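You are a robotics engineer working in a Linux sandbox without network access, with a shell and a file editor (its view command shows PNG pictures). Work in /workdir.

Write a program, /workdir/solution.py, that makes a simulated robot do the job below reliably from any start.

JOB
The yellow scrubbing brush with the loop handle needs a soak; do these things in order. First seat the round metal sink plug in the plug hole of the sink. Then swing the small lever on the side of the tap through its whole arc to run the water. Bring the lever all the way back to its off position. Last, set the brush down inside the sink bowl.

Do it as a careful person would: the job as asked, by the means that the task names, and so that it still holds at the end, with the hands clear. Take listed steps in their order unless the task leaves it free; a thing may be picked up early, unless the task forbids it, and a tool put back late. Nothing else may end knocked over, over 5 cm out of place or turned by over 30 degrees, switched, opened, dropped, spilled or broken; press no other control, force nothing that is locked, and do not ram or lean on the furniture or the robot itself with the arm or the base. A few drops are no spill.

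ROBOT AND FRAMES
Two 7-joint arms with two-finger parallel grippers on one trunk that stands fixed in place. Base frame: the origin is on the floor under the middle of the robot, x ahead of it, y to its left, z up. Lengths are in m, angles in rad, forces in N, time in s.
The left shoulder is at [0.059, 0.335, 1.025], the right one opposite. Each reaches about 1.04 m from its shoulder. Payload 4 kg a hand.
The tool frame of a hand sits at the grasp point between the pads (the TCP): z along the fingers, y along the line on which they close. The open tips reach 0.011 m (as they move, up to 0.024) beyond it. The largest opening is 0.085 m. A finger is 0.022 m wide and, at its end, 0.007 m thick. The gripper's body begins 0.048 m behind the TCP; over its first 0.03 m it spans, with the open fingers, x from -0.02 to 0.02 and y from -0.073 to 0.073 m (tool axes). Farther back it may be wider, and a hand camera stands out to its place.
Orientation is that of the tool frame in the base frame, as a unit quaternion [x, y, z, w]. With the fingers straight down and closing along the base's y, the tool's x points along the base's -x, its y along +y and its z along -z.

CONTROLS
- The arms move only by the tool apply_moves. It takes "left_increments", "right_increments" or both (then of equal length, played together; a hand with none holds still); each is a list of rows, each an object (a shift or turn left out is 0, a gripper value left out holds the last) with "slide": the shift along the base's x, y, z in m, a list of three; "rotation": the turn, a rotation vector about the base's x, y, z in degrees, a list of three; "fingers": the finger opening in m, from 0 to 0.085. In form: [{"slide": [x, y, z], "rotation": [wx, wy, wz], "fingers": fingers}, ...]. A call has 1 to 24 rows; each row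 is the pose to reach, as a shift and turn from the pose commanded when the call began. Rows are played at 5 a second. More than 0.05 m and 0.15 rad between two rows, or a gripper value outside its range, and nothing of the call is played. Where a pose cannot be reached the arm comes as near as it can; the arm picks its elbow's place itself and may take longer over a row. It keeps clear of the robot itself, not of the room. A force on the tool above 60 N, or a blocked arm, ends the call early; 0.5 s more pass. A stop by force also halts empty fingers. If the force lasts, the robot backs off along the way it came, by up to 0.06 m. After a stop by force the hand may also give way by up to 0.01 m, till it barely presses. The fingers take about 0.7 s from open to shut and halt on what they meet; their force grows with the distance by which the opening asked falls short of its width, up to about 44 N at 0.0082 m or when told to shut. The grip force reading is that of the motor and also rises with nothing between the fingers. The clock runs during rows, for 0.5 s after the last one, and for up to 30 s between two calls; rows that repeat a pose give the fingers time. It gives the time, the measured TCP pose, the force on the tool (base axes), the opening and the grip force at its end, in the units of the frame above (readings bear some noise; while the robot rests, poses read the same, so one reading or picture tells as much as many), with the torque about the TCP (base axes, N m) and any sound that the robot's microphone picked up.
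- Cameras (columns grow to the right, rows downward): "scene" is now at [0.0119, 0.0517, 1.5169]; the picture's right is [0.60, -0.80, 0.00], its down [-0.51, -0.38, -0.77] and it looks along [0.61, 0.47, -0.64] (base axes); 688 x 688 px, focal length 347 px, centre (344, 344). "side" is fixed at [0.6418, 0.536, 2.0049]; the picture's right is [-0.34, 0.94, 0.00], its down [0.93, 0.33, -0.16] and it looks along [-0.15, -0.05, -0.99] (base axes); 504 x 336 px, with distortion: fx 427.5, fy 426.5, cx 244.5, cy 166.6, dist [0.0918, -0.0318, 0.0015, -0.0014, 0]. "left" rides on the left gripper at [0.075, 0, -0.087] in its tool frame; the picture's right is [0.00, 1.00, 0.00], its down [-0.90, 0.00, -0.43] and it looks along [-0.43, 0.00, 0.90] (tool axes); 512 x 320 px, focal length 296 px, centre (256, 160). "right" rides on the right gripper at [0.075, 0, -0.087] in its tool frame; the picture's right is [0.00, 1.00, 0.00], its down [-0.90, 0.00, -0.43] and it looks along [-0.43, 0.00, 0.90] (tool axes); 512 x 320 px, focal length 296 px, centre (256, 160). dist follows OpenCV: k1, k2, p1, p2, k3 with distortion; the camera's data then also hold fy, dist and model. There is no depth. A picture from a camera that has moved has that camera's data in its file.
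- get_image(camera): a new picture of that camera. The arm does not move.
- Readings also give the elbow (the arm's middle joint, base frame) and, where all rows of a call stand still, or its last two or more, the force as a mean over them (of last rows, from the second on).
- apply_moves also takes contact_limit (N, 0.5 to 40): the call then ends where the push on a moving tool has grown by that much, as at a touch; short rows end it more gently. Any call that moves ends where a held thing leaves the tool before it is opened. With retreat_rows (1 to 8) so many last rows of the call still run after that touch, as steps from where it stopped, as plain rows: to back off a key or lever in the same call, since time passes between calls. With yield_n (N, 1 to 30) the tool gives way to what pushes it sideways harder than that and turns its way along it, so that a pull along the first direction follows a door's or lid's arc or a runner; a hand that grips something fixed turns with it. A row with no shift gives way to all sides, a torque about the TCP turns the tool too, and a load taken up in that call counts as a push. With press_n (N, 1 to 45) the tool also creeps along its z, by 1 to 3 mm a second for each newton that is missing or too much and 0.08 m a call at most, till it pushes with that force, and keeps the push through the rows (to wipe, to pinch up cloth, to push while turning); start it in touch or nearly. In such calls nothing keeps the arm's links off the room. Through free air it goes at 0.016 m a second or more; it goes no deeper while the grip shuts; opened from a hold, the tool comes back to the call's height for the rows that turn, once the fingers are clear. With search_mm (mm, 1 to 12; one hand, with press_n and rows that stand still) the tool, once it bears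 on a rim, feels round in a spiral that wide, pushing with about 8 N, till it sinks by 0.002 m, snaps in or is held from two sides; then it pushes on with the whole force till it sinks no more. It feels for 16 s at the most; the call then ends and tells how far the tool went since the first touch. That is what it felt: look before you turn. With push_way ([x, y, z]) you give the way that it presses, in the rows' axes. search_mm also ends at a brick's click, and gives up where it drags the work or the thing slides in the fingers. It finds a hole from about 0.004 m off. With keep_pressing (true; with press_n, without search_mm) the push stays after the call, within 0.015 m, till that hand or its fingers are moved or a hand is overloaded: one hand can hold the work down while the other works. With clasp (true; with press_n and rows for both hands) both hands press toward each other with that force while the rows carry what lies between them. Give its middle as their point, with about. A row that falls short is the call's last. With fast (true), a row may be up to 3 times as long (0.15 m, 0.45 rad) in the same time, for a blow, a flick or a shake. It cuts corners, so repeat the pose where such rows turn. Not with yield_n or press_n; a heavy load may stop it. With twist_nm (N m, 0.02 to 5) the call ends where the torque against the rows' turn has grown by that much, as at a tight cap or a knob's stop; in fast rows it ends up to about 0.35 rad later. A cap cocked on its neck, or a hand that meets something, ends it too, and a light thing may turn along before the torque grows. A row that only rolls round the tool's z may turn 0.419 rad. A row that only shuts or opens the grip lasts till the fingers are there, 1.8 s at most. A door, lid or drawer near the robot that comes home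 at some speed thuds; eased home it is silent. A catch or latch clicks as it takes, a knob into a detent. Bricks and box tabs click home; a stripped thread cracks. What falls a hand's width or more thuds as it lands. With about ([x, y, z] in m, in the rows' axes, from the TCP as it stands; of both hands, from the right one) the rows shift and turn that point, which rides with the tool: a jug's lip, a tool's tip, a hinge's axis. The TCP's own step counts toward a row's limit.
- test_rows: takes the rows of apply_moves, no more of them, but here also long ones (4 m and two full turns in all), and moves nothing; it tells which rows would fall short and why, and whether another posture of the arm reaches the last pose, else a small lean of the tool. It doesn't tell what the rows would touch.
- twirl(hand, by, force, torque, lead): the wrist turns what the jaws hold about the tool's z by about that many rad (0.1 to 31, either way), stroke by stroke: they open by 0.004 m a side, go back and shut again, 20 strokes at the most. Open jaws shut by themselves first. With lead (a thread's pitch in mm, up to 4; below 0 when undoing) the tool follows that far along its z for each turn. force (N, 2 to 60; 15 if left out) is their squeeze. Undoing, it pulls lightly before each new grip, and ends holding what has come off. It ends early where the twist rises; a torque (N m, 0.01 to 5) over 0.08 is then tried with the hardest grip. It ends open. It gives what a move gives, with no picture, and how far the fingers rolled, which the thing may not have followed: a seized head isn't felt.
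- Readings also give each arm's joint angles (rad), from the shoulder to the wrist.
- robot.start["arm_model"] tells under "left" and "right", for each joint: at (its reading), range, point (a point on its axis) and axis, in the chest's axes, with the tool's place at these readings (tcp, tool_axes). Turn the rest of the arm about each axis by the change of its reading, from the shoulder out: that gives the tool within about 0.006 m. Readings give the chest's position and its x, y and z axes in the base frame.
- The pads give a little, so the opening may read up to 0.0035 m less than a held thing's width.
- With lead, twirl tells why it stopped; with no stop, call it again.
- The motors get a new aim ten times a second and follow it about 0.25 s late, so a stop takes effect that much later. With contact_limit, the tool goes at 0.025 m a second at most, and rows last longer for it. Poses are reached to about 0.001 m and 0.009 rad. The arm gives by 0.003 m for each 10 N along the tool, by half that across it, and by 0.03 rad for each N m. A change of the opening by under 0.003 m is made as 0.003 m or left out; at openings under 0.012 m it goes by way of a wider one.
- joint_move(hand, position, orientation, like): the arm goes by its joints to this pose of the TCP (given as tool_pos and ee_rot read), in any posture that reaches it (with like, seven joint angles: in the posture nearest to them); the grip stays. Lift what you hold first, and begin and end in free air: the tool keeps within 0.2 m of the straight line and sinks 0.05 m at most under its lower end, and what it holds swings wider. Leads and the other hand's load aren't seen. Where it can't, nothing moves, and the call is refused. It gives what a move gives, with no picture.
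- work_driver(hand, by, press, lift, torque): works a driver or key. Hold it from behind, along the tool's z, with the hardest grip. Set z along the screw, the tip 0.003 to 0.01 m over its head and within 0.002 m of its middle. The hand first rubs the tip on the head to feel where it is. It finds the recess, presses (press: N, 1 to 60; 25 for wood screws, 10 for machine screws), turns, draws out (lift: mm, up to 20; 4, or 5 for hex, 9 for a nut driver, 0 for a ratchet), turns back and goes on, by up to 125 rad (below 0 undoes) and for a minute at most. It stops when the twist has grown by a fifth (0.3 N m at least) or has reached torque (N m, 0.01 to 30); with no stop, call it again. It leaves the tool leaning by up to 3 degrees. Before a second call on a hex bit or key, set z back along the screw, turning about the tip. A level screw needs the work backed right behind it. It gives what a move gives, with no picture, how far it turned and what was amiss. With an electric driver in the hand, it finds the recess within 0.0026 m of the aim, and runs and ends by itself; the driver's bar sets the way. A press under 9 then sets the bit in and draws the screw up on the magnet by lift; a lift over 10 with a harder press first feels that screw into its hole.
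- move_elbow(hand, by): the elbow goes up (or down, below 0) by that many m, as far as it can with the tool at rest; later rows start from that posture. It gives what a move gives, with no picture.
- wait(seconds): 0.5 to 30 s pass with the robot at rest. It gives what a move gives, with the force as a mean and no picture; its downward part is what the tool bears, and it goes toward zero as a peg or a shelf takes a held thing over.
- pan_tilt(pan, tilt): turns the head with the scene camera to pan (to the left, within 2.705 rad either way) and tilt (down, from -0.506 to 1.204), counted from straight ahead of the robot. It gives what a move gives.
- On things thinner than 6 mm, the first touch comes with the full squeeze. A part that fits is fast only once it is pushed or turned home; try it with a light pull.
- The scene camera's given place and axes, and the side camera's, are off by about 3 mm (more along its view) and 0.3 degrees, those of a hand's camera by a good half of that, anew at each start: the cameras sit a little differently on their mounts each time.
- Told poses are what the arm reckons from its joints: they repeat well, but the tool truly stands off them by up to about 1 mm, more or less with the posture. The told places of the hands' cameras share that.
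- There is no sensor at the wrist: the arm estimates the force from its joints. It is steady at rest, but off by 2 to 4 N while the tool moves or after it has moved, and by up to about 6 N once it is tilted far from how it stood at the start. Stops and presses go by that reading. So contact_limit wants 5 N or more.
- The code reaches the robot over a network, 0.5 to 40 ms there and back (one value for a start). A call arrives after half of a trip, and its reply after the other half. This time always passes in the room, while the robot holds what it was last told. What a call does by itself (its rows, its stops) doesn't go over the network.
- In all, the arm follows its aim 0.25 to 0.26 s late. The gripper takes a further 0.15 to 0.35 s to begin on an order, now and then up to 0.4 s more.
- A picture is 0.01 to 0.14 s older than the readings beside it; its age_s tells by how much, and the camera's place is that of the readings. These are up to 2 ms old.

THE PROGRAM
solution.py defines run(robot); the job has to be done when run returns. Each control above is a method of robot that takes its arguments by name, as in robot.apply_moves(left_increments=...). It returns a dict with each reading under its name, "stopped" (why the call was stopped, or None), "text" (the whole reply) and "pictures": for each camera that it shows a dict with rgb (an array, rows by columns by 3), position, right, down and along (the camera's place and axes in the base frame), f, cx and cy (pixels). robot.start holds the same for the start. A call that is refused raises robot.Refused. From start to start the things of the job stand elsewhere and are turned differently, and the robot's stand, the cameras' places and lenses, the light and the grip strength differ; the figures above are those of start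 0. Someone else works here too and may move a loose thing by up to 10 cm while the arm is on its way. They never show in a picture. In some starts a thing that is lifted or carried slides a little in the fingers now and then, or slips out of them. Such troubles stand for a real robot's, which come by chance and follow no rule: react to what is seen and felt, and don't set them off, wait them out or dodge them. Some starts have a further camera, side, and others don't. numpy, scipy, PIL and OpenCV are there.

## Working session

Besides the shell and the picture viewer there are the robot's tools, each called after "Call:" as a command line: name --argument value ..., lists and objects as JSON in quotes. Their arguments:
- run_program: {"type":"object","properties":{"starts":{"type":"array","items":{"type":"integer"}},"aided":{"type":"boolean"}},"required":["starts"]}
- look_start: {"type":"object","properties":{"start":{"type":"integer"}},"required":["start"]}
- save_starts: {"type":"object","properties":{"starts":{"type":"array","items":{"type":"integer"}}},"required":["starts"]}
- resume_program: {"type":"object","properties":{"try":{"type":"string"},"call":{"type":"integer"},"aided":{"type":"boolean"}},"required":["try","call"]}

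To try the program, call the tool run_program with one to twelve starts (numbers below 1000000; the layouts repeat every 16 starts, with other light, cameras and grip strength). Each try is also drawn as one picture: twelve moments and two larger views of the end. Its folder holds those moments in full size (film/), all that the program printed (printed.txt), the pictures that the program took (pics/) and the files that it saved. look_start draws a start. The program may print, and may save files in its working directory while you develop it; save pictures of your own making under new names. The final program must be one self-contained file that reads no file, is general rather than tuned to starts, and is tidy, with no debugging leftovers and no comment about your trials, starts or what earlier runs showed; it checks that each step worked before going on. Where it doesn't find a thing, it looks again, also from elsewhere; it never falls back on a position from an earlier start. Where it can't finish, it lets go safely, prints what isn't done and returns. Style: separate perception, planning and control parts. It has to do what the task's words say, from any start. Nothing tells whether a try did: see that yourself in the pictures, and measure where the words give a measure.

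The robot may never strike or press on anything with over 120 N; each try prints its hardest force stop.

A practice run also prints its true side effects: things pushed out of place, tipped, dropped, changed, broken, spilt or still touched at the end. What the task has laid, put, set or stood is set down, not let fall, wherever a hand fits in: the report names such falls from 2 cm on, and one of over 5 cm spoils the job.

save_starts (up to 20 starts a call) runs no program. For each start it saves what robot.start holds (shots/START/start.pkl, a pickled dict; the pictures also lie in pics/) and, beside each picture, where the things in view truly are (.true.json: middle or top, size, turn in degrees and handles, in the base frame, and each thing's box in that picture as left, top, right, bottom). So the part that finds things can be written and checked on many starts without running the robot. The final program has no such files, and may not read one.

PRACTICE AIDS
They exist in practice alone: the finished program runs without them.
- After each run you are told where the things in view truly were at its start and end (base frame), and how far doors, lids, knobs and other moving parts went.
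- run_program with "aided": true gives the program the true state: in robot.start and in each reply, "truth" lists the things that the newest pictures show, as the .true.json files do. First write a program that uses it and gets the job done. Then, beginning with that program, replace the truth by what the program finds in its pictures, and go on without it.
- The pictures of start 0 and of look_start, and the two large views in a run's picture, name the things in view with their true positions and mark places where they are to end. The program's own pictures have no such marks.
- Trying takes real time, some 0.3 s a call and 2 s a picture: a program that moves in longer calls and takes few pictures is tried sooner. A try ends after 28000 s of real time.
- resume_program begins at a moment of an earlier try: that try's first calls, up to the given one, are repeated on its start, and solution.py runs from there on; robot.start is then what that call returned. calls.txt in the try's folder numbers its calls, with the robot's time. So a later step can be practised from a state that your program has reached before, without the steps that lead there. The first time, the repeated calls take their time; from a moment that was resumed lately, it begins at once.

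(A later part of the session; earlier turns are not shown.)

Call:
run_program --starts '[0]' --aided true

```text
start 0: the program ran to its end; ended at 30 s after 30 calls; force stops 0; side effects: none; picture: runs/002_start0/film.png
truly, at the start (base frame, m): plug middle [0.561, 0.433, 0.923], turned -93.0 degrees; kitchen sink plug hole top [0.398, 0.766, 0.74], turned -45.0 degrees; tap lever middle [0.585, 0.869, 0.982], turned to -0.0 degrees (shut 0.0, open 40.0); scrubbing brush middle [0.68, 0.12, 0.952], turned -15.0 degrees; sink bowl inside top [0.377, 0.745, 0.74], turned -45.0 degrees; tap spout middle [0.51, 0.84, 1.182], turned to 20.0 degrees (shut 0.0, open 60.0); sponge middle [0.669, 0.298, 0.926]
truly, at the end (base frame, m): plug middle [0.561, 0.433, 0.923], turned -93.0 degrees; kitchen sink plug hole top [0.398, 0.766, 0.74], turned -45.0 degrees; tap lever middle [0.585, 0.869, 0.982], turned to -0.0 degrees (shut 0.0, open 40.0); scrubbing brush middle [0.68, 0.12, 0.952], turned -15.0 degrees; sink bowl inside top [0.377, 0.745, 0.74], turned -45.0 degrees; tap spout middle [0.51, 0.84, 1.182], turned to 20.0 degrees (shut 0.0, open 60.0)
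truly, parts that move: tap lever turns from 0 (shut) to 40 (open) degrees: -0 at the start, -0 to -0 on the way, -0 at the end; tap spout turns from 0 (shut) to 60 (open) degrees: 20 at the start, 20 to 20 on the way, 20 at the end; top drawer slides from 0 (shut) to 475 (open) mm: 0 at the start, 0 to 0 on the way, 0 at the end; right kitchen window bolt slides from 0 (shut) to 26 (open) mm: -0 at the start, -0 to -0 on the way, -0 at the end; left kitchen window bolt slides from 0 (shut) to 26 (open) mm: -0 at the start, -0 to -0 on the way, -0 at the end
ight_ee_rot: [-0.001, 1.0, 0.0, 0.001]
right_force: [-0.1, 0.2, -2.4]
right_ft_torque: [0.2, -0.01, 0.03]
right_opening: 0.0853
right_grasp_force: 0.0
right_joint angles: [0.377, -0.047, 0.258, 1.41, 0.012, 1.775, 3.026]
right_elbow: [0.045, -0.342, 1.445]
right joints allow a turn about the tool's z of: [6.109, 0.0]
chest position: [0.0, -0.0001, 1.0249]
chest axes: [[1.0, 0.0, 0.0], [0.0, 1.0, 0.0], [0.0, 0.0, 1.0]]
head pan, tilt: [0.649, 0.689]
['stopped', 'text', 'time', 'left_tool_pos', 'left_ee_rot', 'left_force', 'left_ft_torque', 'left_opening', 'left_grasp_force', 'left_joint angles', 'left_elbow', 'right_tool_pos', 'right_ee_rot', 'right_force', 'right_ft_torque', 'right_opening', 'right_grasp_force', 'right_joint angles', 'right_elbow', "right joints allow a turn about the tool's z of", 'chest position', 'chest axes', 'head pan, tilt', 'truth', 'pictures']
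left err [ 0.     -0.0004 -0.    ] 0.005 None [] [0.567, 0.824, 1.709, 1.267, -0.86, 1.871, -3.063] [0.331, 0.1721, 1.3059]
left err [ 0.0004  0.0004 -0.0004] 0.004 None [] [0.347, 1.011, 1.508, 1.264, -1.009, 1.773, -2.998] [0.402, 0.218, 1.2428]
left err [-0.0005 -0.0002  0.0004] 0.006 None [] [1.096, 1.056, 1.991, 1.984, -1.079, 1.166, -2.861] [0.241, 0.0082, 1.2271]
left err [-0.0007 -0.0001 -0.0002] 0.009 None [] [0.941, 0.916, 1.627, 1.007, -1.044, 1.745, -2.958] [0.2689, 0.0643, 1.276]
left err [ 0.0002 -0.0006 -0.0004] 0.014 None [] [1.025, 0.62, 1.571, 1.492, -1.033, 1.491, -2.382] [0.2, 0.1229, 1.3631]
left err [0.0002 0.0007 0.0003] 0.009 None [] [0.112, 0.438, 1.648, 1.548, -0.473, 1.585, -2.405] [0.2438, 0.322, 1.4029]
taken
left err [-0.0004  0.0003  0.0002] 0.005 None [] [-0.206, 0.775, 1.26, 1.712, -0.85, 1.19, -2.25] [0.3502, 0.401, 1.3209]
left err [ 0.0007 -0.0008  0.0003] 0.006 None [] [-0.405, 1.107, 1.091, 1.346, -0.941, 1.306, -2.402] [0.4051, 0.4871, 1.2081]
left err [ 0.0001  0.0006 -0.    ] 0.003 None [] [0.094, 0.36, 1.454, 2.297, -1.892, 0.7, -1.157] [0.2138, 0.327, 1.417]
left err [-0.0002  0.0004 -0.0007] 0.007 None [] [0.309, 0.56, 0.876, 1.714, -2.379, -0.651, -1.62] [0.279, 0.268, 1.379]
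left err [ 0.0009 -0.0006  0.0013] 0.01 None [] [-0.194, 0.775, 0.553, 1.002, -2.812, -1.103, -1.232] [0.3499, 0.3929, 1.3231]
left err [-0.0013 -0.0004  0.0003] 0.001 None [] [0.251, 0.442, 0.504, 1.325, -2.445, -1.293, -1.532] [0.238, 0.2911, 1.4043]
left err [ 0.0006  0.0002 -0.0011] 0.003 None [] [-0.082, 0.227, 0.433, 1.339, -2.85, -1.335, -0.998] [0.1571, 0.344, 1.4338]
```

```bash
cd /workdir; ls runs/002_start0 runs/002_start0/pics | head -80; head -12 runs/002_start0/printed.txt; cat > tmp/mont.py <<'E'
import sys
from PIL import Image, ImageDraw
out,cols,scale=sys.argv[1],int(sys.argv[2]),float(sys.argv[3]); fs=sys.argv[4:]
ims=[Image.open(f).convert('RGB') for f in fs]
w=int(max(i.width for i in ims)*scale);h=int(max(i.height for i in ims)*scale)
M=Image.new('RGB',(w*cols,h*((len(ims)+cols-1)//cols)))
for k,(f,i) in enumerate(zip(fs,ims)):
    i=i.resize((int(i.width*scale),int(i.height*scale)),Image.LANCZOS); ImageDraw.Draw(i).text((3,3),'/'.join(f.split('/')[-3:]),fill=(255,0,255))
    M.paste(i,((k%cols)*w,(k//cols)*h))
M.save(out)
E
cd runs/002_start0; python3 ../../tmp/mont.py ../../tmp/a.png 3 1 v_plug?.png v_brush?.png v_sink?.png;  python3 ../../tmp/mont.py ../../tmp/b.png 2 1.5 v_tap?.png
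```

```text
runs/002_start0:
brush0.pkl
brush1.pkl
calls.txt
film
film.png
pics
plug0.pkl
plug1.pkl
plug2.pkl
printed.txt
scene0.pkl
scene1.pkl
side.pkl
sink0.pkl
sink1.pkl
sink2.pkl
sink3.pkl
solution.py
tap0.pkl
tap1.pkl
tap2.pkl
tap3.pkl
v_brush0.png
v_brush1.png
v_plug0.png
v_plug1.png
v_plug2.png
v_scene0.png
v_scene1.png
v_side.png
v_sink0.png
v_sink1.png
v_sink2.png
v_sink3.png
v_tap0.png
v_tap1.png
v_tap2.png
v_tap3.png

runs/002_start0/pics:
000_left.json
000_left.png
000_right.json
000_right.png
000_scene.json
000_scene.png
000_side.json
000_side.png
004_left.json
004_left.png
006_left.json
006_left.png
008_left.json
008_left.png
010_left.json
010_left.png
013_left.json
013_left.png
015_left.json
015_left.png
016_scene.json
016_scene.png
018_left.json
018_left.png
020_left.json
020_left.png
023_left.json
023_left.png
025_left.json
025_left.png
026_scene.json
026_scene.png
028_left.json
028_left.png
029_side.json
029_side.png
031_left.json
031_left.png
034_left.json
['Refused', 'start']
right err [ 0.0006  0.0009 -0.0004] 0.0 None [] [0.377, -0.047, 0.258, 1.41, 0.012, 1.775, 3.026] [0.045, -0.342, 1.445]
time: 2.9
left_tool_pos: [0.3589, 0.4542, 1.1574]
left_ee_rot: [0.0, 1.0, -0.001, 0.0]
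left_force: [-0.6, 0.8, 0.6]
left_ft_torque: [-0.12, -0.07, 0.05]
left_opening: 0.0853
left_grasp_force: 0.1
left_joint angles: [-0.164, 0.017, 0.243, 1.485, -0.005, 1.639, -2.737]
left_elbow: [0.068, 0.3369, 1.4449]
right_tool_pos: [0.3506, -0.2991, 1.1996]
```

View /workdir/tmp/a.png

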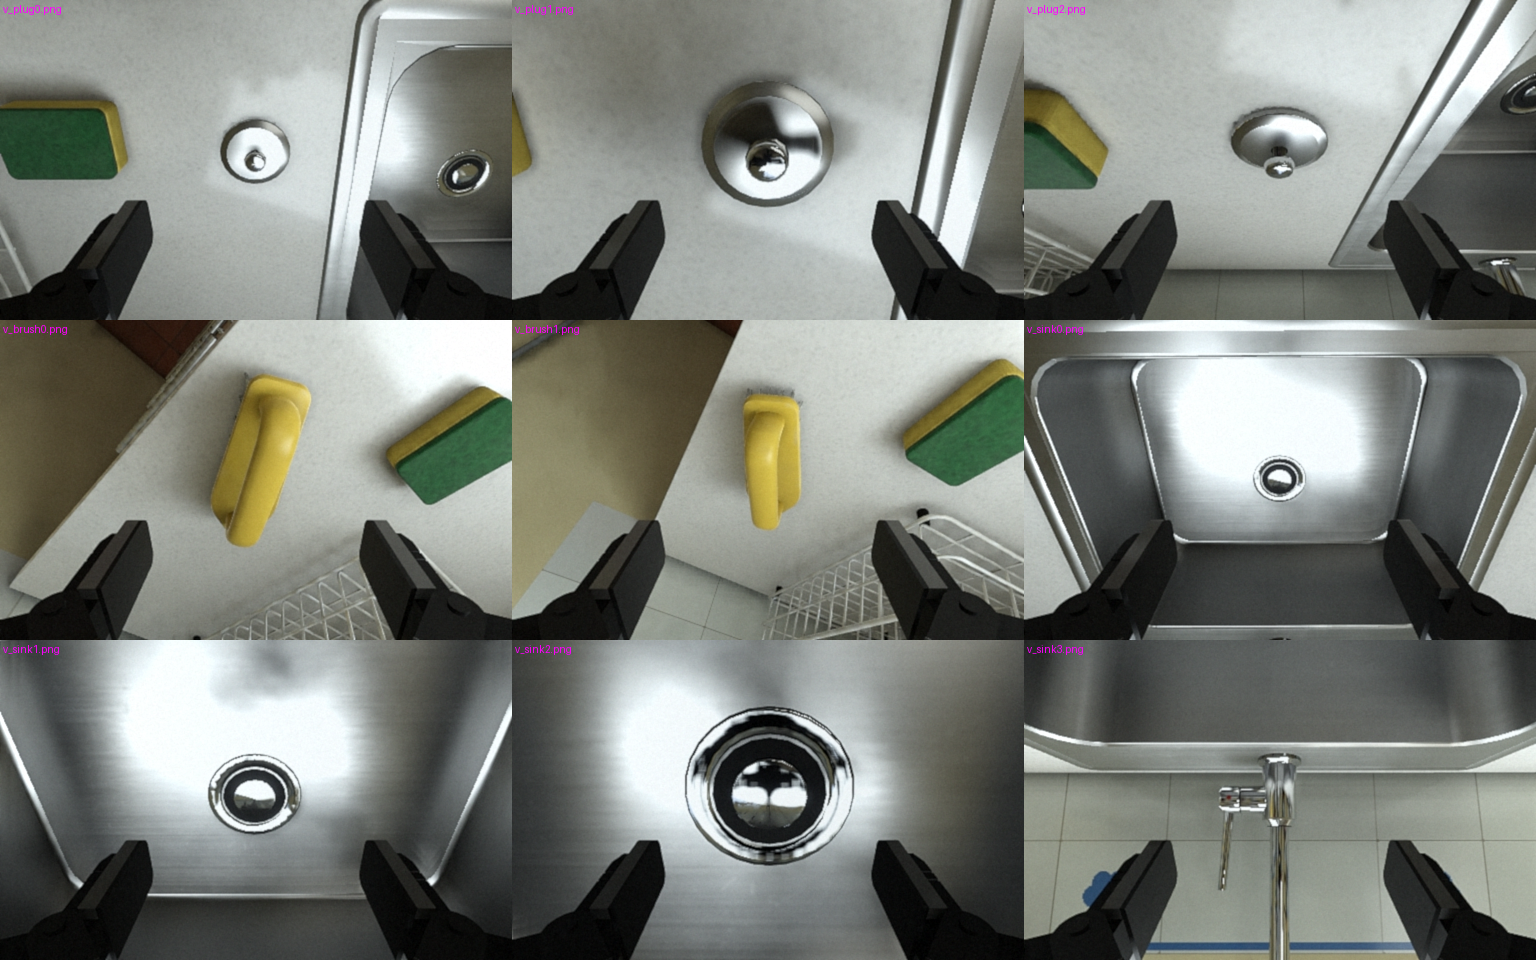

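View /workdir/tmp/b.png

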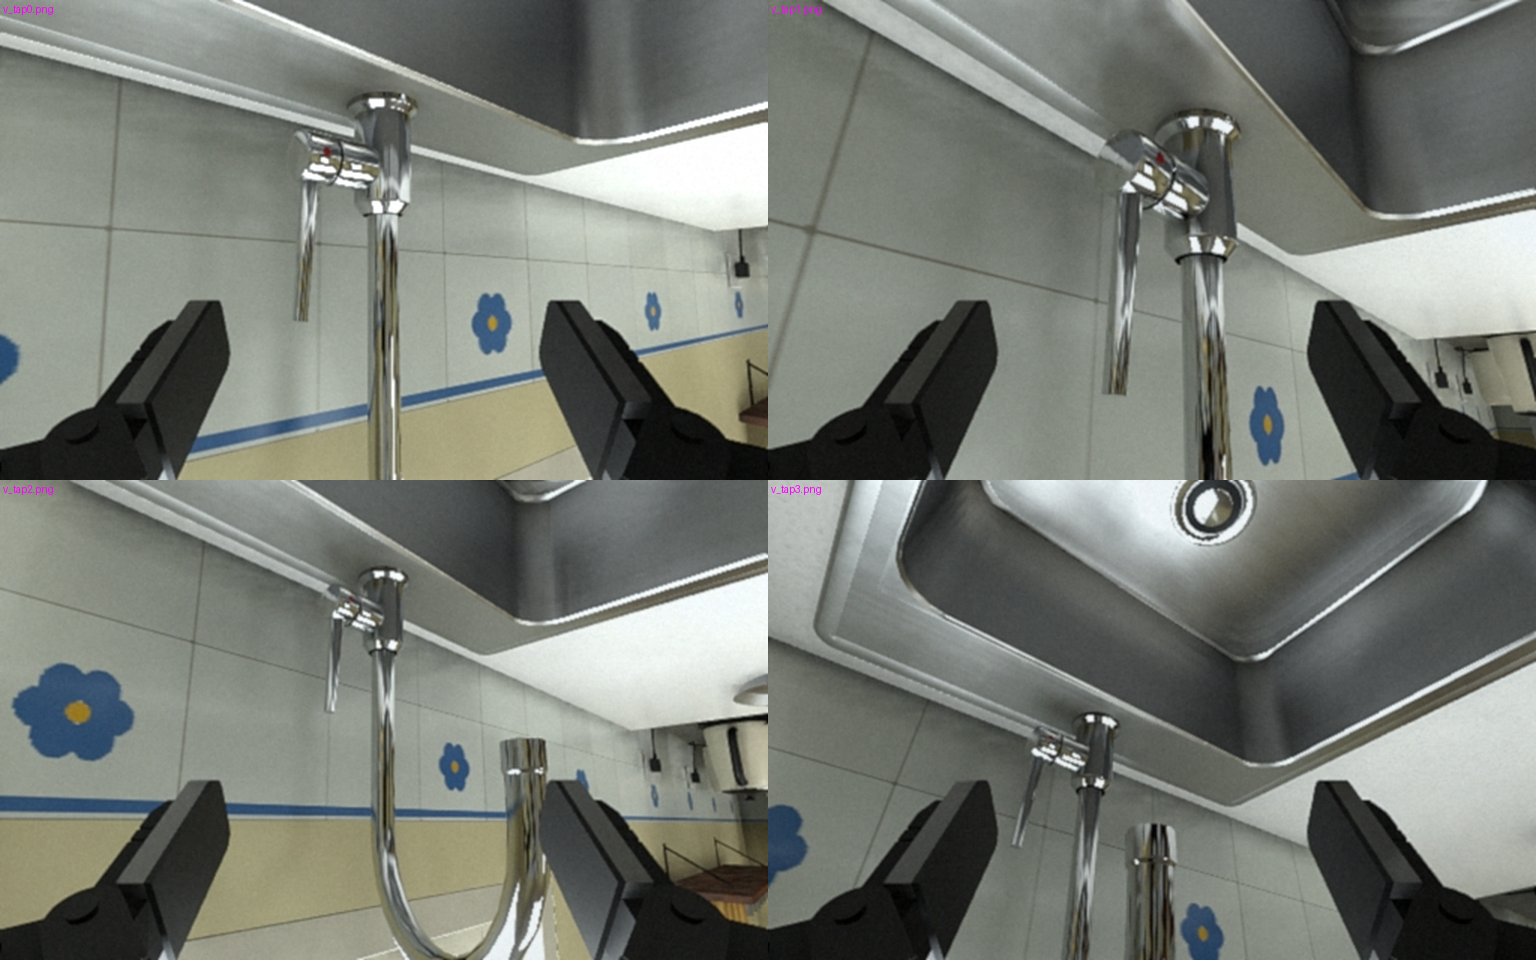

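```bash
cd /workdir; cat > tmp/geo.py <<'E'
import numpy as np, pickle, cv2, json
from PIL import Image
U=np.array([.70711,-.70711,0]);V=np.array([.70711,.70711,0]);Z=np.array([0,0,1.])
def load(p):
    if p.endswith('.pkl'): return pickle.load(open(p,'rb'))
    d=json.load(open(p.replace('.png','.json'))); d={k:(np.array(v) if isinstance(v,list) else v) for k,v in d.items()}; d['rgb']=np.array(Image.open(p).convert('RGB')); return d
def proj(c,P):
    d=np.asarray(P,float)-c['position']; z=d@c['along']
    return np.stack([c['cx']+c['f']*(d@c['right'])/z,c['cy']+c['f']*(d@c['down'])/z],-1)
def ray(c,px):
    d=c['along']+c['right']*(px[0]-c['cx'])/c['f']+c['down']*(px[1]-c['cy'])/c['f']; return d/np.linalg.norm(d)
def tri(obs):
    A=np.zeros((3,3));b=np.zeros(3)
    for c,px in obs:
        d=ray(c,px);M=np.eye(3)-np.outer(d,d);A+=M;b+=M@c['position']
    P=np.linalg.solve(A,b); return P,[np.round(proj(c,P)-px,1) for c,px in obs]
def uvz(P): return np.round([P@U,P@V,P[2]],4)
def circle(c,r,n=72):
    a=np.linspace(0,2*np.pi,n); return np.asarray(c)+r*np.stack([np.cos(a),np.sin(a),0*a],1)
def zoom(c,ctr,half,k,curves=(),grid=False):
    x0,y0=int(ctr[0]-half),int(ctr[1]-half)
    M=np.array([[k,0,-x0*k+(k-1)/2],[0,k,-y0*k+(k-1)/2]],float)
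    im=cv2.warpAffine(c['rgb'],M,(2*half*k,2*half*k),flags=cv2.INTER_CUBIC)
    for P,col in curves:
        q=(proj(c,P)-[x0,y0])*k
        for p in q: cv2.circle(im,(int(p[0]),int(p[1])),1,col,-1)
    return im
def ortho(c,ctr,half,res,e1=U,e2=V):
    g=np.arange(-half,half,res); X,Y=np.meshgrid(g,-g)
    q=proj(c,np.asarray(ctr)+X[...,None]*e1+Y[...,None]*e2)-.5
    return cv2.remap(c['rgb'],q[...,0].astype('f'),q[...,1].astype('f'),cv2.INTER_CUBIC)
E
cat > tmp/m1.py <<'E'
import sys; sys.path.insert(0,'tmp')
from geo import *
L=lambda n: load(f'runs/002_start0/{n}.pkl')
pl=np.array([.561,.433,0]); ho=np.array([.398,.766,0])
ims=[]
for n in ['plug1','plug2']:
    c=L(n); ims.append(zoom(c,proj(c,pl+.92*Z),80,4,[(circle(pl+.91*Z,.034),(255,0,0)),(circle(pl+.918*Z,.034),(0,255,0)),(circle(pl+.937*Z,.009,24),(255,0,255))]))
c=L('sink2'); ims.append(zoom(c,proj(c,ho+.74*Z),106,3,[(circle(ho+.74*Z,.045),(255,0,0)),(circle(ho+.74*Z,.034),(0,255,0))]))
c=L('sink1'); ims.append(zoom(c,proj(c,ho+.74*Z),53,6,[(circle(ho+.74*Z,.045),(255,0,0)),(circle(ho+.74*Z,.034),(0,255,0))]))
ims=[cv2.resize(i,(640,640)) for i in ims]
Image.fromarray(np.vstack([np.hstack(ims[:2]),np.hstack(ims[2:])])).save('tmp/a.png')
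t0,t1,t2,t3,s3=[L(n) for n in['tap0','tap1','tap2','tap3','sink3']]
k=1/1.5
print('lever tip',*(lambda r:(uvz(r[0]),r[1]))(tri([(t0,(301*k,321*k)),(t1,((1114-768)*k,394*k)),(t2,(330*k,(712-480)*k)),(t3,((1017-768)*k,(846-480)*k)),(s3,(1221-1024,890-640))])))
print('red',*(lambda r:(uvz(r[0]),r[1]))(tri([(t0,(327*k,152*k)),(t1,((1160-768)*k,158*k)),(t2,(350*k,(600-480)*k)),(s3,(1229-1024,798-640))])))
print('spout tip',*(lambda r:(uvz(r[0]),r[1]))(tri([(t2,(523*k,(740-480)*k)),(t3,((1150-768)*k,(827-480)*k))])))
print('flower',*(lambda r:(uvz(r[0]),r[1]))(tri([(t0,(492*k,323*k)),(t1,((1267-768)*k,425*k)),(t2,(454*k,(766-480)*k)),(t3,((1203-768)*k,(933-480)*k))])))
E
python3 tmp/m1.py
```

```text
lever tip [-0.1938  1.027   1.0643] [array([-0.3,  0.1]), array([ 1. , -0.4]), array([ 0.2, -0.1]), array([-0.6,  0.3]), array([ 0.2, -0.2])]
red [-0.202   1.0117  0.9594] [array([-0.2,  0.2]), array([-0.7,  0.5]), array([ 0.6, -0.1]), array([-0.2, -0.3])]
spout tip [-0.1916  0.8463  1.1127] [array([ 0.5, -0.7]), array([-0.4,  0.9])]
flower [-0.4742  1.0993  1.0808] [array([0.1, 0. ]), array([ 0.1, -1. ]), array([0.4, 0.5]), array([-0.6,  0.2])]
```

View /workdir/tmp/a.png

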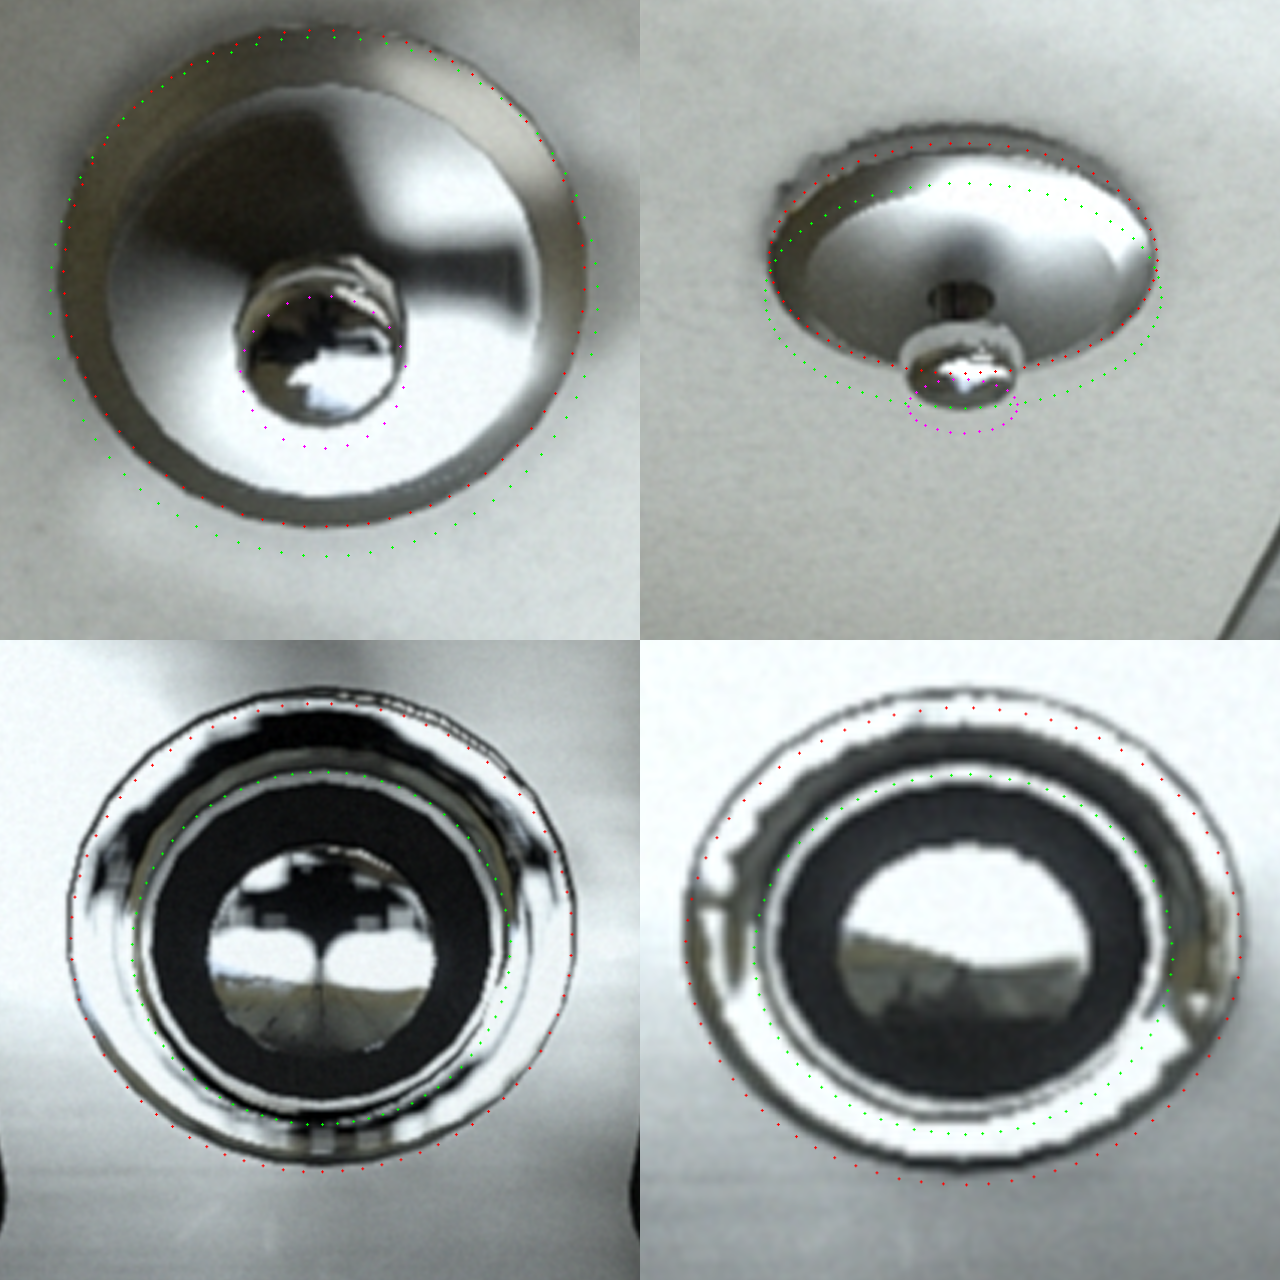

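```bash
cd /workdir
cat > tmp/m2.py <<'E'
import sys; sys.path.insert(0,'tmp')
from geo import *
L=lambda n: load(f'runs/002_start0/{n}.pkl')
c=L('scene1')
im=ortho(c,.15*U+.75*V+.91*Z,.85,.00133)[250:1050]
for u in np.arange(-.6,1.01,.1):
    for v in np.arange(.3,1.25,.1):
        p=(int((u-.15+.85)/.00133),int((.75+.85-v)/.00133)-250); cv2.circle(im,p,2,(255,0,0),-1)
        if abs(v-.3)<.01: cv2.putText(im,f'{u:.1f}',p,0,.4,(255,0,255))
        if abs(u+.6)<.01: cv2.putText(im,f'{v:.1f}',p,0,.4,(255,0,255))
a=cv2.resize(c['rgb'][100:400,100:500],(640,480),interpolation=cv2.INTER_CUBIC)
b=cv2.resize(L('side')['rgb'][60:336,136:504],(im.shape[1]-640,480),interpolation=cv2.INTER_CUBIC)
Image.fromarray(np.vstack([im,np.hstack([a,b])])).save('tmp/a.png')
E
python3 tmp/m2.py
```

```text
(no output)
```

View /workdir/tmp/a.png

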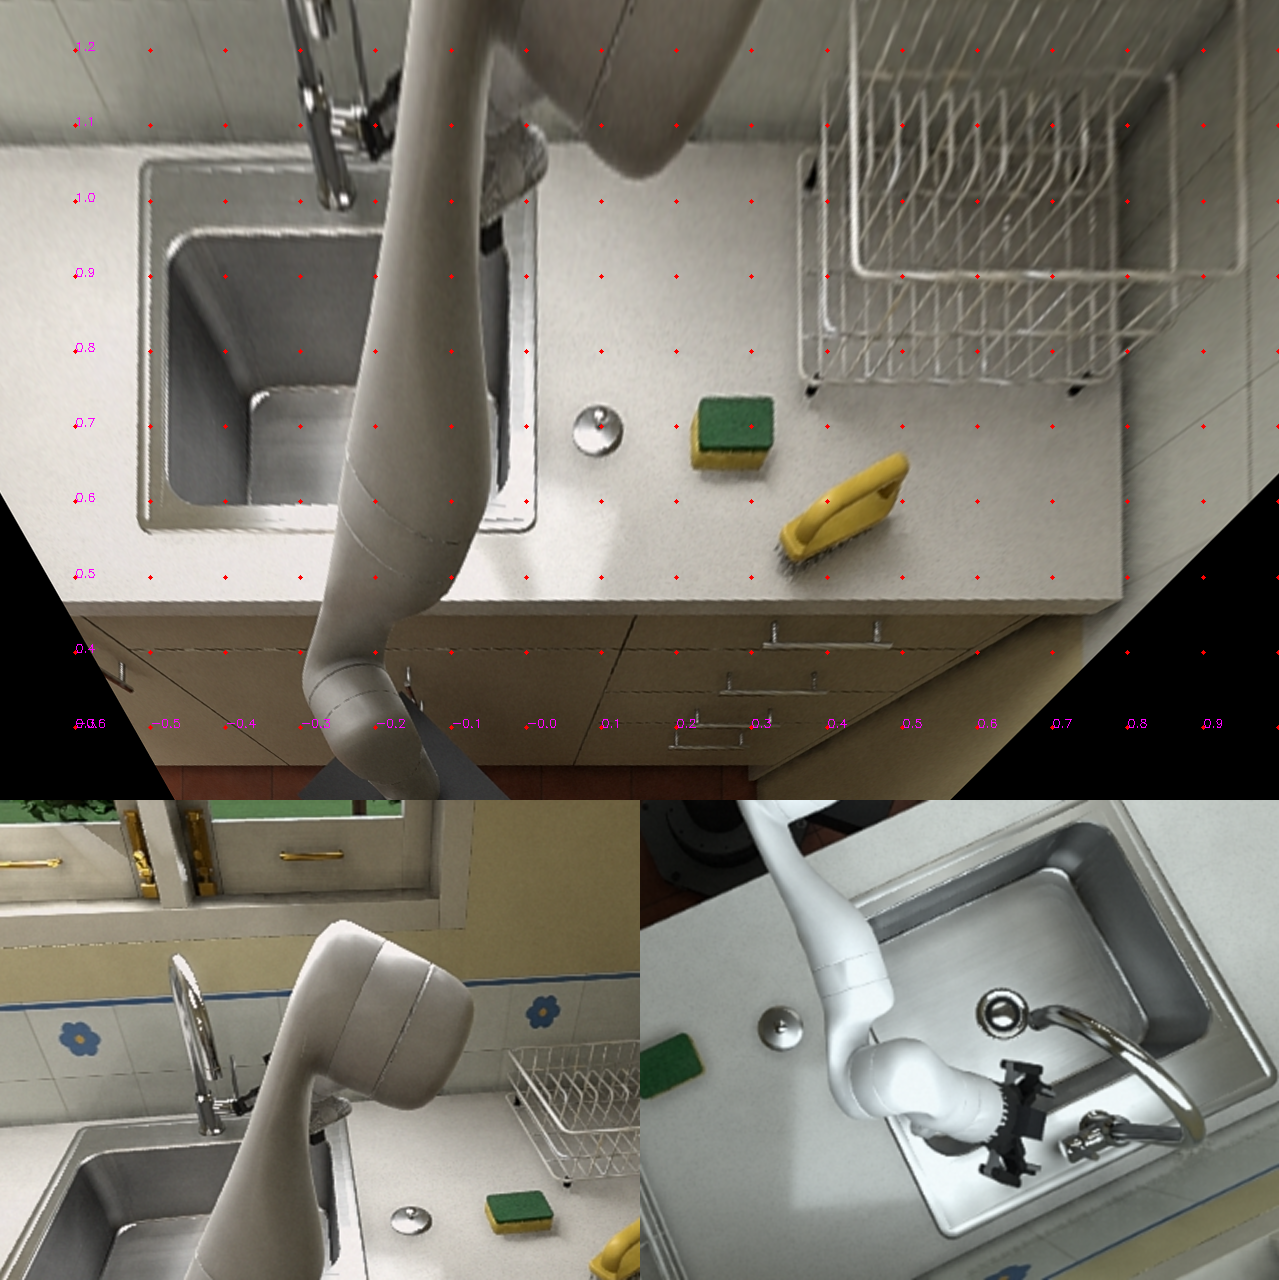

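```bash
cd /workdir
cat > solution.py <<'E'
import numpy as np, pickle, json
from scipy.spatial.transform import Rotation as Rot
U=np.array([.70711,-.70711,0]);V=np.array([.70711,.70711,0]);Z=np.array([0,0,1.])
rad=np.radians
def unit(v): return np.asarray(v,float)/np.linalg.norm(v)
def frame(z,xh):
    z=unit(z); x=unit(np.asarray(xh,float)-z*np.dot(xh,z)); return np.column_stack([x,np.cross(z,x),z])
def hd(a): return np.array([np.cos(a),np.sin(a),0])
def rot(ax,a): return Rot.from_rotvec(unit(ax)*a).as_matrix()
def down(yaw,tilt=0,lean=None):
    lean=yaw if lean is None else lean
    return rot(np.cross(hd(lean),Z),tilt)@frame(-Z,-hd(yaw))
class B:
    def __init__(s,r): s.r=r; s.last=r.start; s.cmd={h:s.pose(h) for h in('left','right')}
    def pose(s,h='left'): return np.array(s.last[h+'_tool_pos']),Rot.from_quat(s.last[h+'_ee_rot']).as_matrix()
    def play(s,poses,f=None,h='left',tag='',**kw):
        for k in range(0,len(poses),24):
            p0,R0=s.cmd[h]; ch=poses[k:k+24]
            rows=[dict(slide=list(p-p0),rotation=list(Rot.from_matrix(R@R0.T).as_rotvec(degrees=True))) for p,R in ch]
            if f is not None: rows[0]['fingers']=f
            s.last=L=s.r.apply_moves(**{h+'_increments':rows},**kw)
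            p,R=ch[-1]; p1,R1=s.pose(h)
            s.cmd[h]=(p1,R1) if L['stopped'] or 'press_n' in kw else (p,R)
            print(tag,'t',L['time'],'uvz',np.round([p1@U,p1@V,p1[2]],4),'err',np.round(p1-p,4),round(Rot.from_matrix(R@R1.T).magnitude(),3),L['stopped'],'F',L[h+'_force'],'op',L[h+'_opening'],L[h+'_grasp_force'],'q',np.round(L[h+'_joint angles'],1),{k:v for k,v in L.items() if 'sound' in k})
            if L['stopped']: print('   TEXT',[l for l in L['text'].split('\n') if not l.startswith(('left_','right_','chest','head','time'))]); return
    def go(s,p,R=None,f=None,h='left',step=.045,**kw):
        p0,R0=s.cmd[h]; R=R0 if R is None else R; d=np.array(p)-p0; w=Rot.from_matrix(R@R0.T).as_rotvec()
        n=int(max(1,np.ceil(np.linalg.norm(d)/step),np.ceil(np.linalg.norm(w)/.14)))
        s.play([(p0+d*i/n,Rot.from_rotvec(w*i/n).as_matrix()@R0) for i in range(1,n+1)],f,h,**kw)
    def grip(s,f): s.play([s.cmd['left']],f,tag='grip')
    def snap(s,name,cam='left'):
        r=s.r.get_image(camera=cam); 
        print('  snap',name,[(t['name'],t.get('centre'),t.get('now',t.get('tilt')),t.get('foot_top_z')) for t in r['truth'] if t['name'] in('plug','tap lever','scrubbing brush')])
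        return {t['name']:t for t in r['truth']}
def run(robot):
    b=B(robot)
    T={t['name']:t for t in robot.start['truth']}
    p,R=b.pose('right'); b.go([.40,-.36,1.2],rot(Z,rad(-50))@R,h='right')
    T.update(b.snap('scene','scene'))
    hole=np.array(T['kitchen sink plug hole']['top']); pl=np.array(T['plug']['centre'])
    sh=np.array([.059,.335,1.025]); az=lambda p:np.arctan2(p[1]-sh[1],p[0]-sh[0])
    Rh=down(rad(20),rad(15))
    b.go(hole+.3*Z-.1*V,Rh); b.snap('sink')
    b.go(hole+.13*Z-.03*V,Rh); b.snap('hole')
    b.go(hole+.3*Z-.1*V,Rh)
    R=down(az(pl)-rad(35),rad(15))
    b.go(pl+.14*Z-.03*hd(az(pl)),R,.085); pl=np.array(b.snap('plug')['plug']['centre'])
    knob=np.array([pl[0],pl[1],.932]); g=knob-R[:,2]*.0155
    b.go(g-.05*R[:,2],R,.045); b.snap('pre')
    b.go(g,R,step=.02); b.snap('at')
    b.grip(0); b.snap('held')
    b.go(g+.04*Z,step=.02,tag='lift'); b.snap('lifted')
    off=g-knob; off=Rh@R.T@off
    gh=hole+.022*Z+off
    b.go(gh+.21*Z-.07*V,Rh,step=.03); b.snap('over')
    b.go(gh+.012*Z,Rh,step=.03); b.snap('hover')
    b.go(gh-.012*Z,step=.001,contact_limit=6,tag='touch'); b.snap('touched')
    b.play([b.cmd['left']]*8,press_n=15,push_way=[0,0,-1],tag='press'); b.snap('pressed')
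    b.play([b.cmd['left']]*8,press_n=40,push_way=[0,0,-1],tag='press'); b.snap('pressed')
    b.grip(.045); b.go(gh-.06*Rh[:,2]); b.snap('released')
    b.go(gh+.24*Z-.09*V,Rh)
    # lever
    piv=hole+.205*V+.065*U; piv[2]=.962
    lev=lambda a,r=.085: piv+r*(Z*np.cos(a)-V*np.sin(a))
    z=unit(-.74*U+.54*V-.4*Z); y=unit(np.cross(z,lev(rad(20))-piv)); x=np.cross(y,z)
    if x[2]>0: x=-x
    Rl=frame(z,x)
    b.go(lev(0)-.16*z-.1*V,Rl,.085); b.snap('tapfar')
    b.go(lev(0)-.07*z,Rl); b.snap('tapnear')
    b.go(lev(0),Rl,.04,step=.02); b.snap('fork')
    b.grip(.026); b.snap('fork')
    for a in range(6,40,6):
        b.go(lev(rad(a)),step=.005,tag=f'open {a}')
    b.snap('open'); print(b.last['text'])
    b.play([(lev(rad(a)),Rl) for a in np.arange(36.8,55,.8)],contact_limit=8,tag='end'); b.snap('opened'); b.snap('opened','scene')
    b.play([(lev(rad(a)),Rl) for a in np.arange(42,4,-3)],tag='back'); b.snap('closing')
    b.play([(lev(rad(a)),Rl) for a in np.arange(5.2,-13,-.8)],contact_limit=8,tag='end'); b.snap('closed')
    b.go(lev(0),Rl,.04); b.go(lev(0)-.07*z); b.snap('left')
    b.go(lev(0)-.16*z-.1*V)
    # brush
    br=b.snap('scene','scene').get('scrubbing brush',T['scrubbing brush']); h=np.array(br['handles'][0]); a=az(h)
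    yaw=a-rad(25)-(a-rad(25)-rad(br['yaw']))%np.pi
    tilt=rad(25); R=down(yaw,tilt,a)
    b.go(np.array([.45,.45,1.15]),down(rad(-20),rad(15)),.085)
    b.go(h-.13*R[:,2],R); br=b.snap('brush')['scrubbing brush']; h=np.array(br['handles'][0])
    g=h-.008*R[:,2]
    b.go(g-.06*R[:,2],R,.06); b.snap('pre')
    b.go(g,step=.02); b.grip(0); b.snap('held')
    b.go(g+.05*Z,step=.02); b.snap('lifted')
    turn=rot(Z,rad(45)-a); Rs=turn@R; gs=hole-.115*U+.075*Z+turn@(g-h)
    b.go(gs+.22*Z-.05*V,Rs,step=.03); b.snap('over')
    b.go(gs+.012*Z,step=.03); b.snap('hover'); b.snap('hover','scene')
    b.go(gs-.012*Z,step=.001,contact_limit=6,tag='touch')
    b.grip(.06); b.go(gs-.1*Rs[:,2]); b.snap('placed')
    b.go(gs+.3*Z-.1*V); b.snap('end')
E
```

```text
(no output)
```

Call:
run_program --starts '[0]' --aided true

```text
start 0: the program crashed; ended at 55 s after 50 calls; force stops 0; side effects: none; picture: runs/003_start0/film.png
truly, at the start (base frame, m): plug middle [0.561, 0.433, 0.923], turned -93.0 degrees; kitchen sink plug hole top [0.398, 0.766, 0.74], turned -45.0 degrees; tap lever middle [0.585, 0.869, 0.982], turned to -0.0 degrees (shut 0.0, open 40.0); scrubbing brush middle [0.68, 0.12, 0.952], turned -15.0 degrees; sink bowl inside top [0.377, 0.745, 0.74], turned -45.0 degrees; tap spout middle [0.51, 0.84, 1.182], turned to 20.0 degrees (shut 0.0, open 60.0); sponge middle [0.669, 0.298, 0.926]
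truly, at the end (base frame, m): plug middle [0.399, 0.767, 0.753], turned -49.0 degrees; kitchen sink plug hole top [0.398, 0.766, 0.74], turned -45.0 degrees; tap lever middle [0.585, 0.869, 0.982], turned to -0.0 degrees (shut 0.0, open 40.0); scrubbing brush middle [0.68, 0.12, 0.952], turned -15.0 degrees; sink bowl inside top [0.377, 0.745, 0.74], turned -45.0 degrees; tap spout middle [0.51, 0.84, 1.182], turned to 20.0 degrees (shut 0.0, open 60.0); pump valve middle [0.364, -0.673, 0.99], turned to -0.0 degrees (shut 0.0, open 90.0)
truly, parts that move: tap lever turns from 0 (shut) to 40 (open) degrees: -0 at the start, -0 to -0 on the way, -0 at the end; tap spout turns from 0 (shut) to 60 (open) degrees: 20 at the start, 20 to 20 on the way, 20 at the end; top drawer slides from 0 (shut) to 475 (open) mm: 0 at the start, 0 to 0 on the way, 0 at the end; pump valve turns from 0 (shut) to 90 (open) degrees: -0 at the start, -0 to -0 on the way, -0 at the end
t_torque: [0.03, -0.06, 0.37]
left_opening: 0.0257
left_grasp_force: 0.1
left_joint angles: [0.264, 1.66, 2.388, 2.051, -1.607, 1.457, -2.894]
left_elbow: [0.4681, 0.2359, 0.9831]
right_tool_pos: [0.4002, -0.3588, 1.1999]
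right_ee_rot: [0.42, 0.908, -0.002, -0.001]
right_force: [0.5, -0.1, -2.5]
right_ft_torque: [0.18, 0.15, 0.02]
right_opening: 0.0853
right_grasp_force: 0.2
right_joint angles: [0.257, 0.077, 0.389, 1.29, -0.028, 1.782, 2.398]
right_elbow: [0.0948, -0.3272, 1.444]
left joints allow a turn about the tool's z of: [5.934, -0.175]
chest position: [-0.0, -0.0, 1.0246]
chest axes: [[1.0, 0.0, 0.0], [0.0, 1.0, 0.0], [0.0, 0.0, 1.0]]
head pan, tilt: [0.649, 0.689]
end t 54.8 uvz [-0.1916  0.7921  1.0018] err [-0.1154 -0.1205 -0.0097] 0.516 stopped in row 23 (left hand): the arm was blocked (forearm on something outside); the commanded pose is now the measured one F [1.4, -1.0, -1.2] op 0.0257 0.1 q [ 0.3  1.7  2.4  2.1 -1.6  1.5 -2.9] {}
   TEXT ["left joints allow a turn about the tool's z of: [5.934, -0.175]", 'the left forearm leant on something, up to 65 N', 'hardest press of base, trunk or arm so far: 65 N', 'stops so far: 1', 'stopped in row 23 (left hand): the arm was blocked (forearm on something outside); the commanded pose is now the measured one']
  snap opened [('plug', [0.399, 0.767, 0.753], 0, [0.74, 0.767]), ('tap lever', [0.585, 0.869, 0.982], -0.0, None), ('scrubbing brush', [0.68, 0.12, 0.952], 0, [0.91, 0.994])]
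  snap opened [('plug', [0.399, 0.767, 0.753], 0, [0.74, 0.767]), ('tap lever', [0.585, 0.869, 0.982], -0.0, None), ('scrubbing brush', [0.68, 0.12, 0.952], 0, [0.91, 0.994])]
Traceback (most recent call last):
  File "solution.py", line 76, in run
    b.play([(lev(rad(a)),Rl) for a in np.arange(42,4,-3)],tag='back'); b.snap('closing')
    ~~~~~~^^^^^^^^^^^^^^^^^^^^^^^^^^^^^^^^^^^^^^^^^^^^^^^^^^^^^^^^^^^
  File "solution.py", line 21, in play
    s.last=L=s.r.apply_moves(**{h+'_increments':rows},**kw)
             ~~~~~~~~~~~~~~~^^^^^^^^^^^^^^^^^^^^^^^^^^^^^^^
Refused: row 1 steps farther than a row can; nothing moved
```

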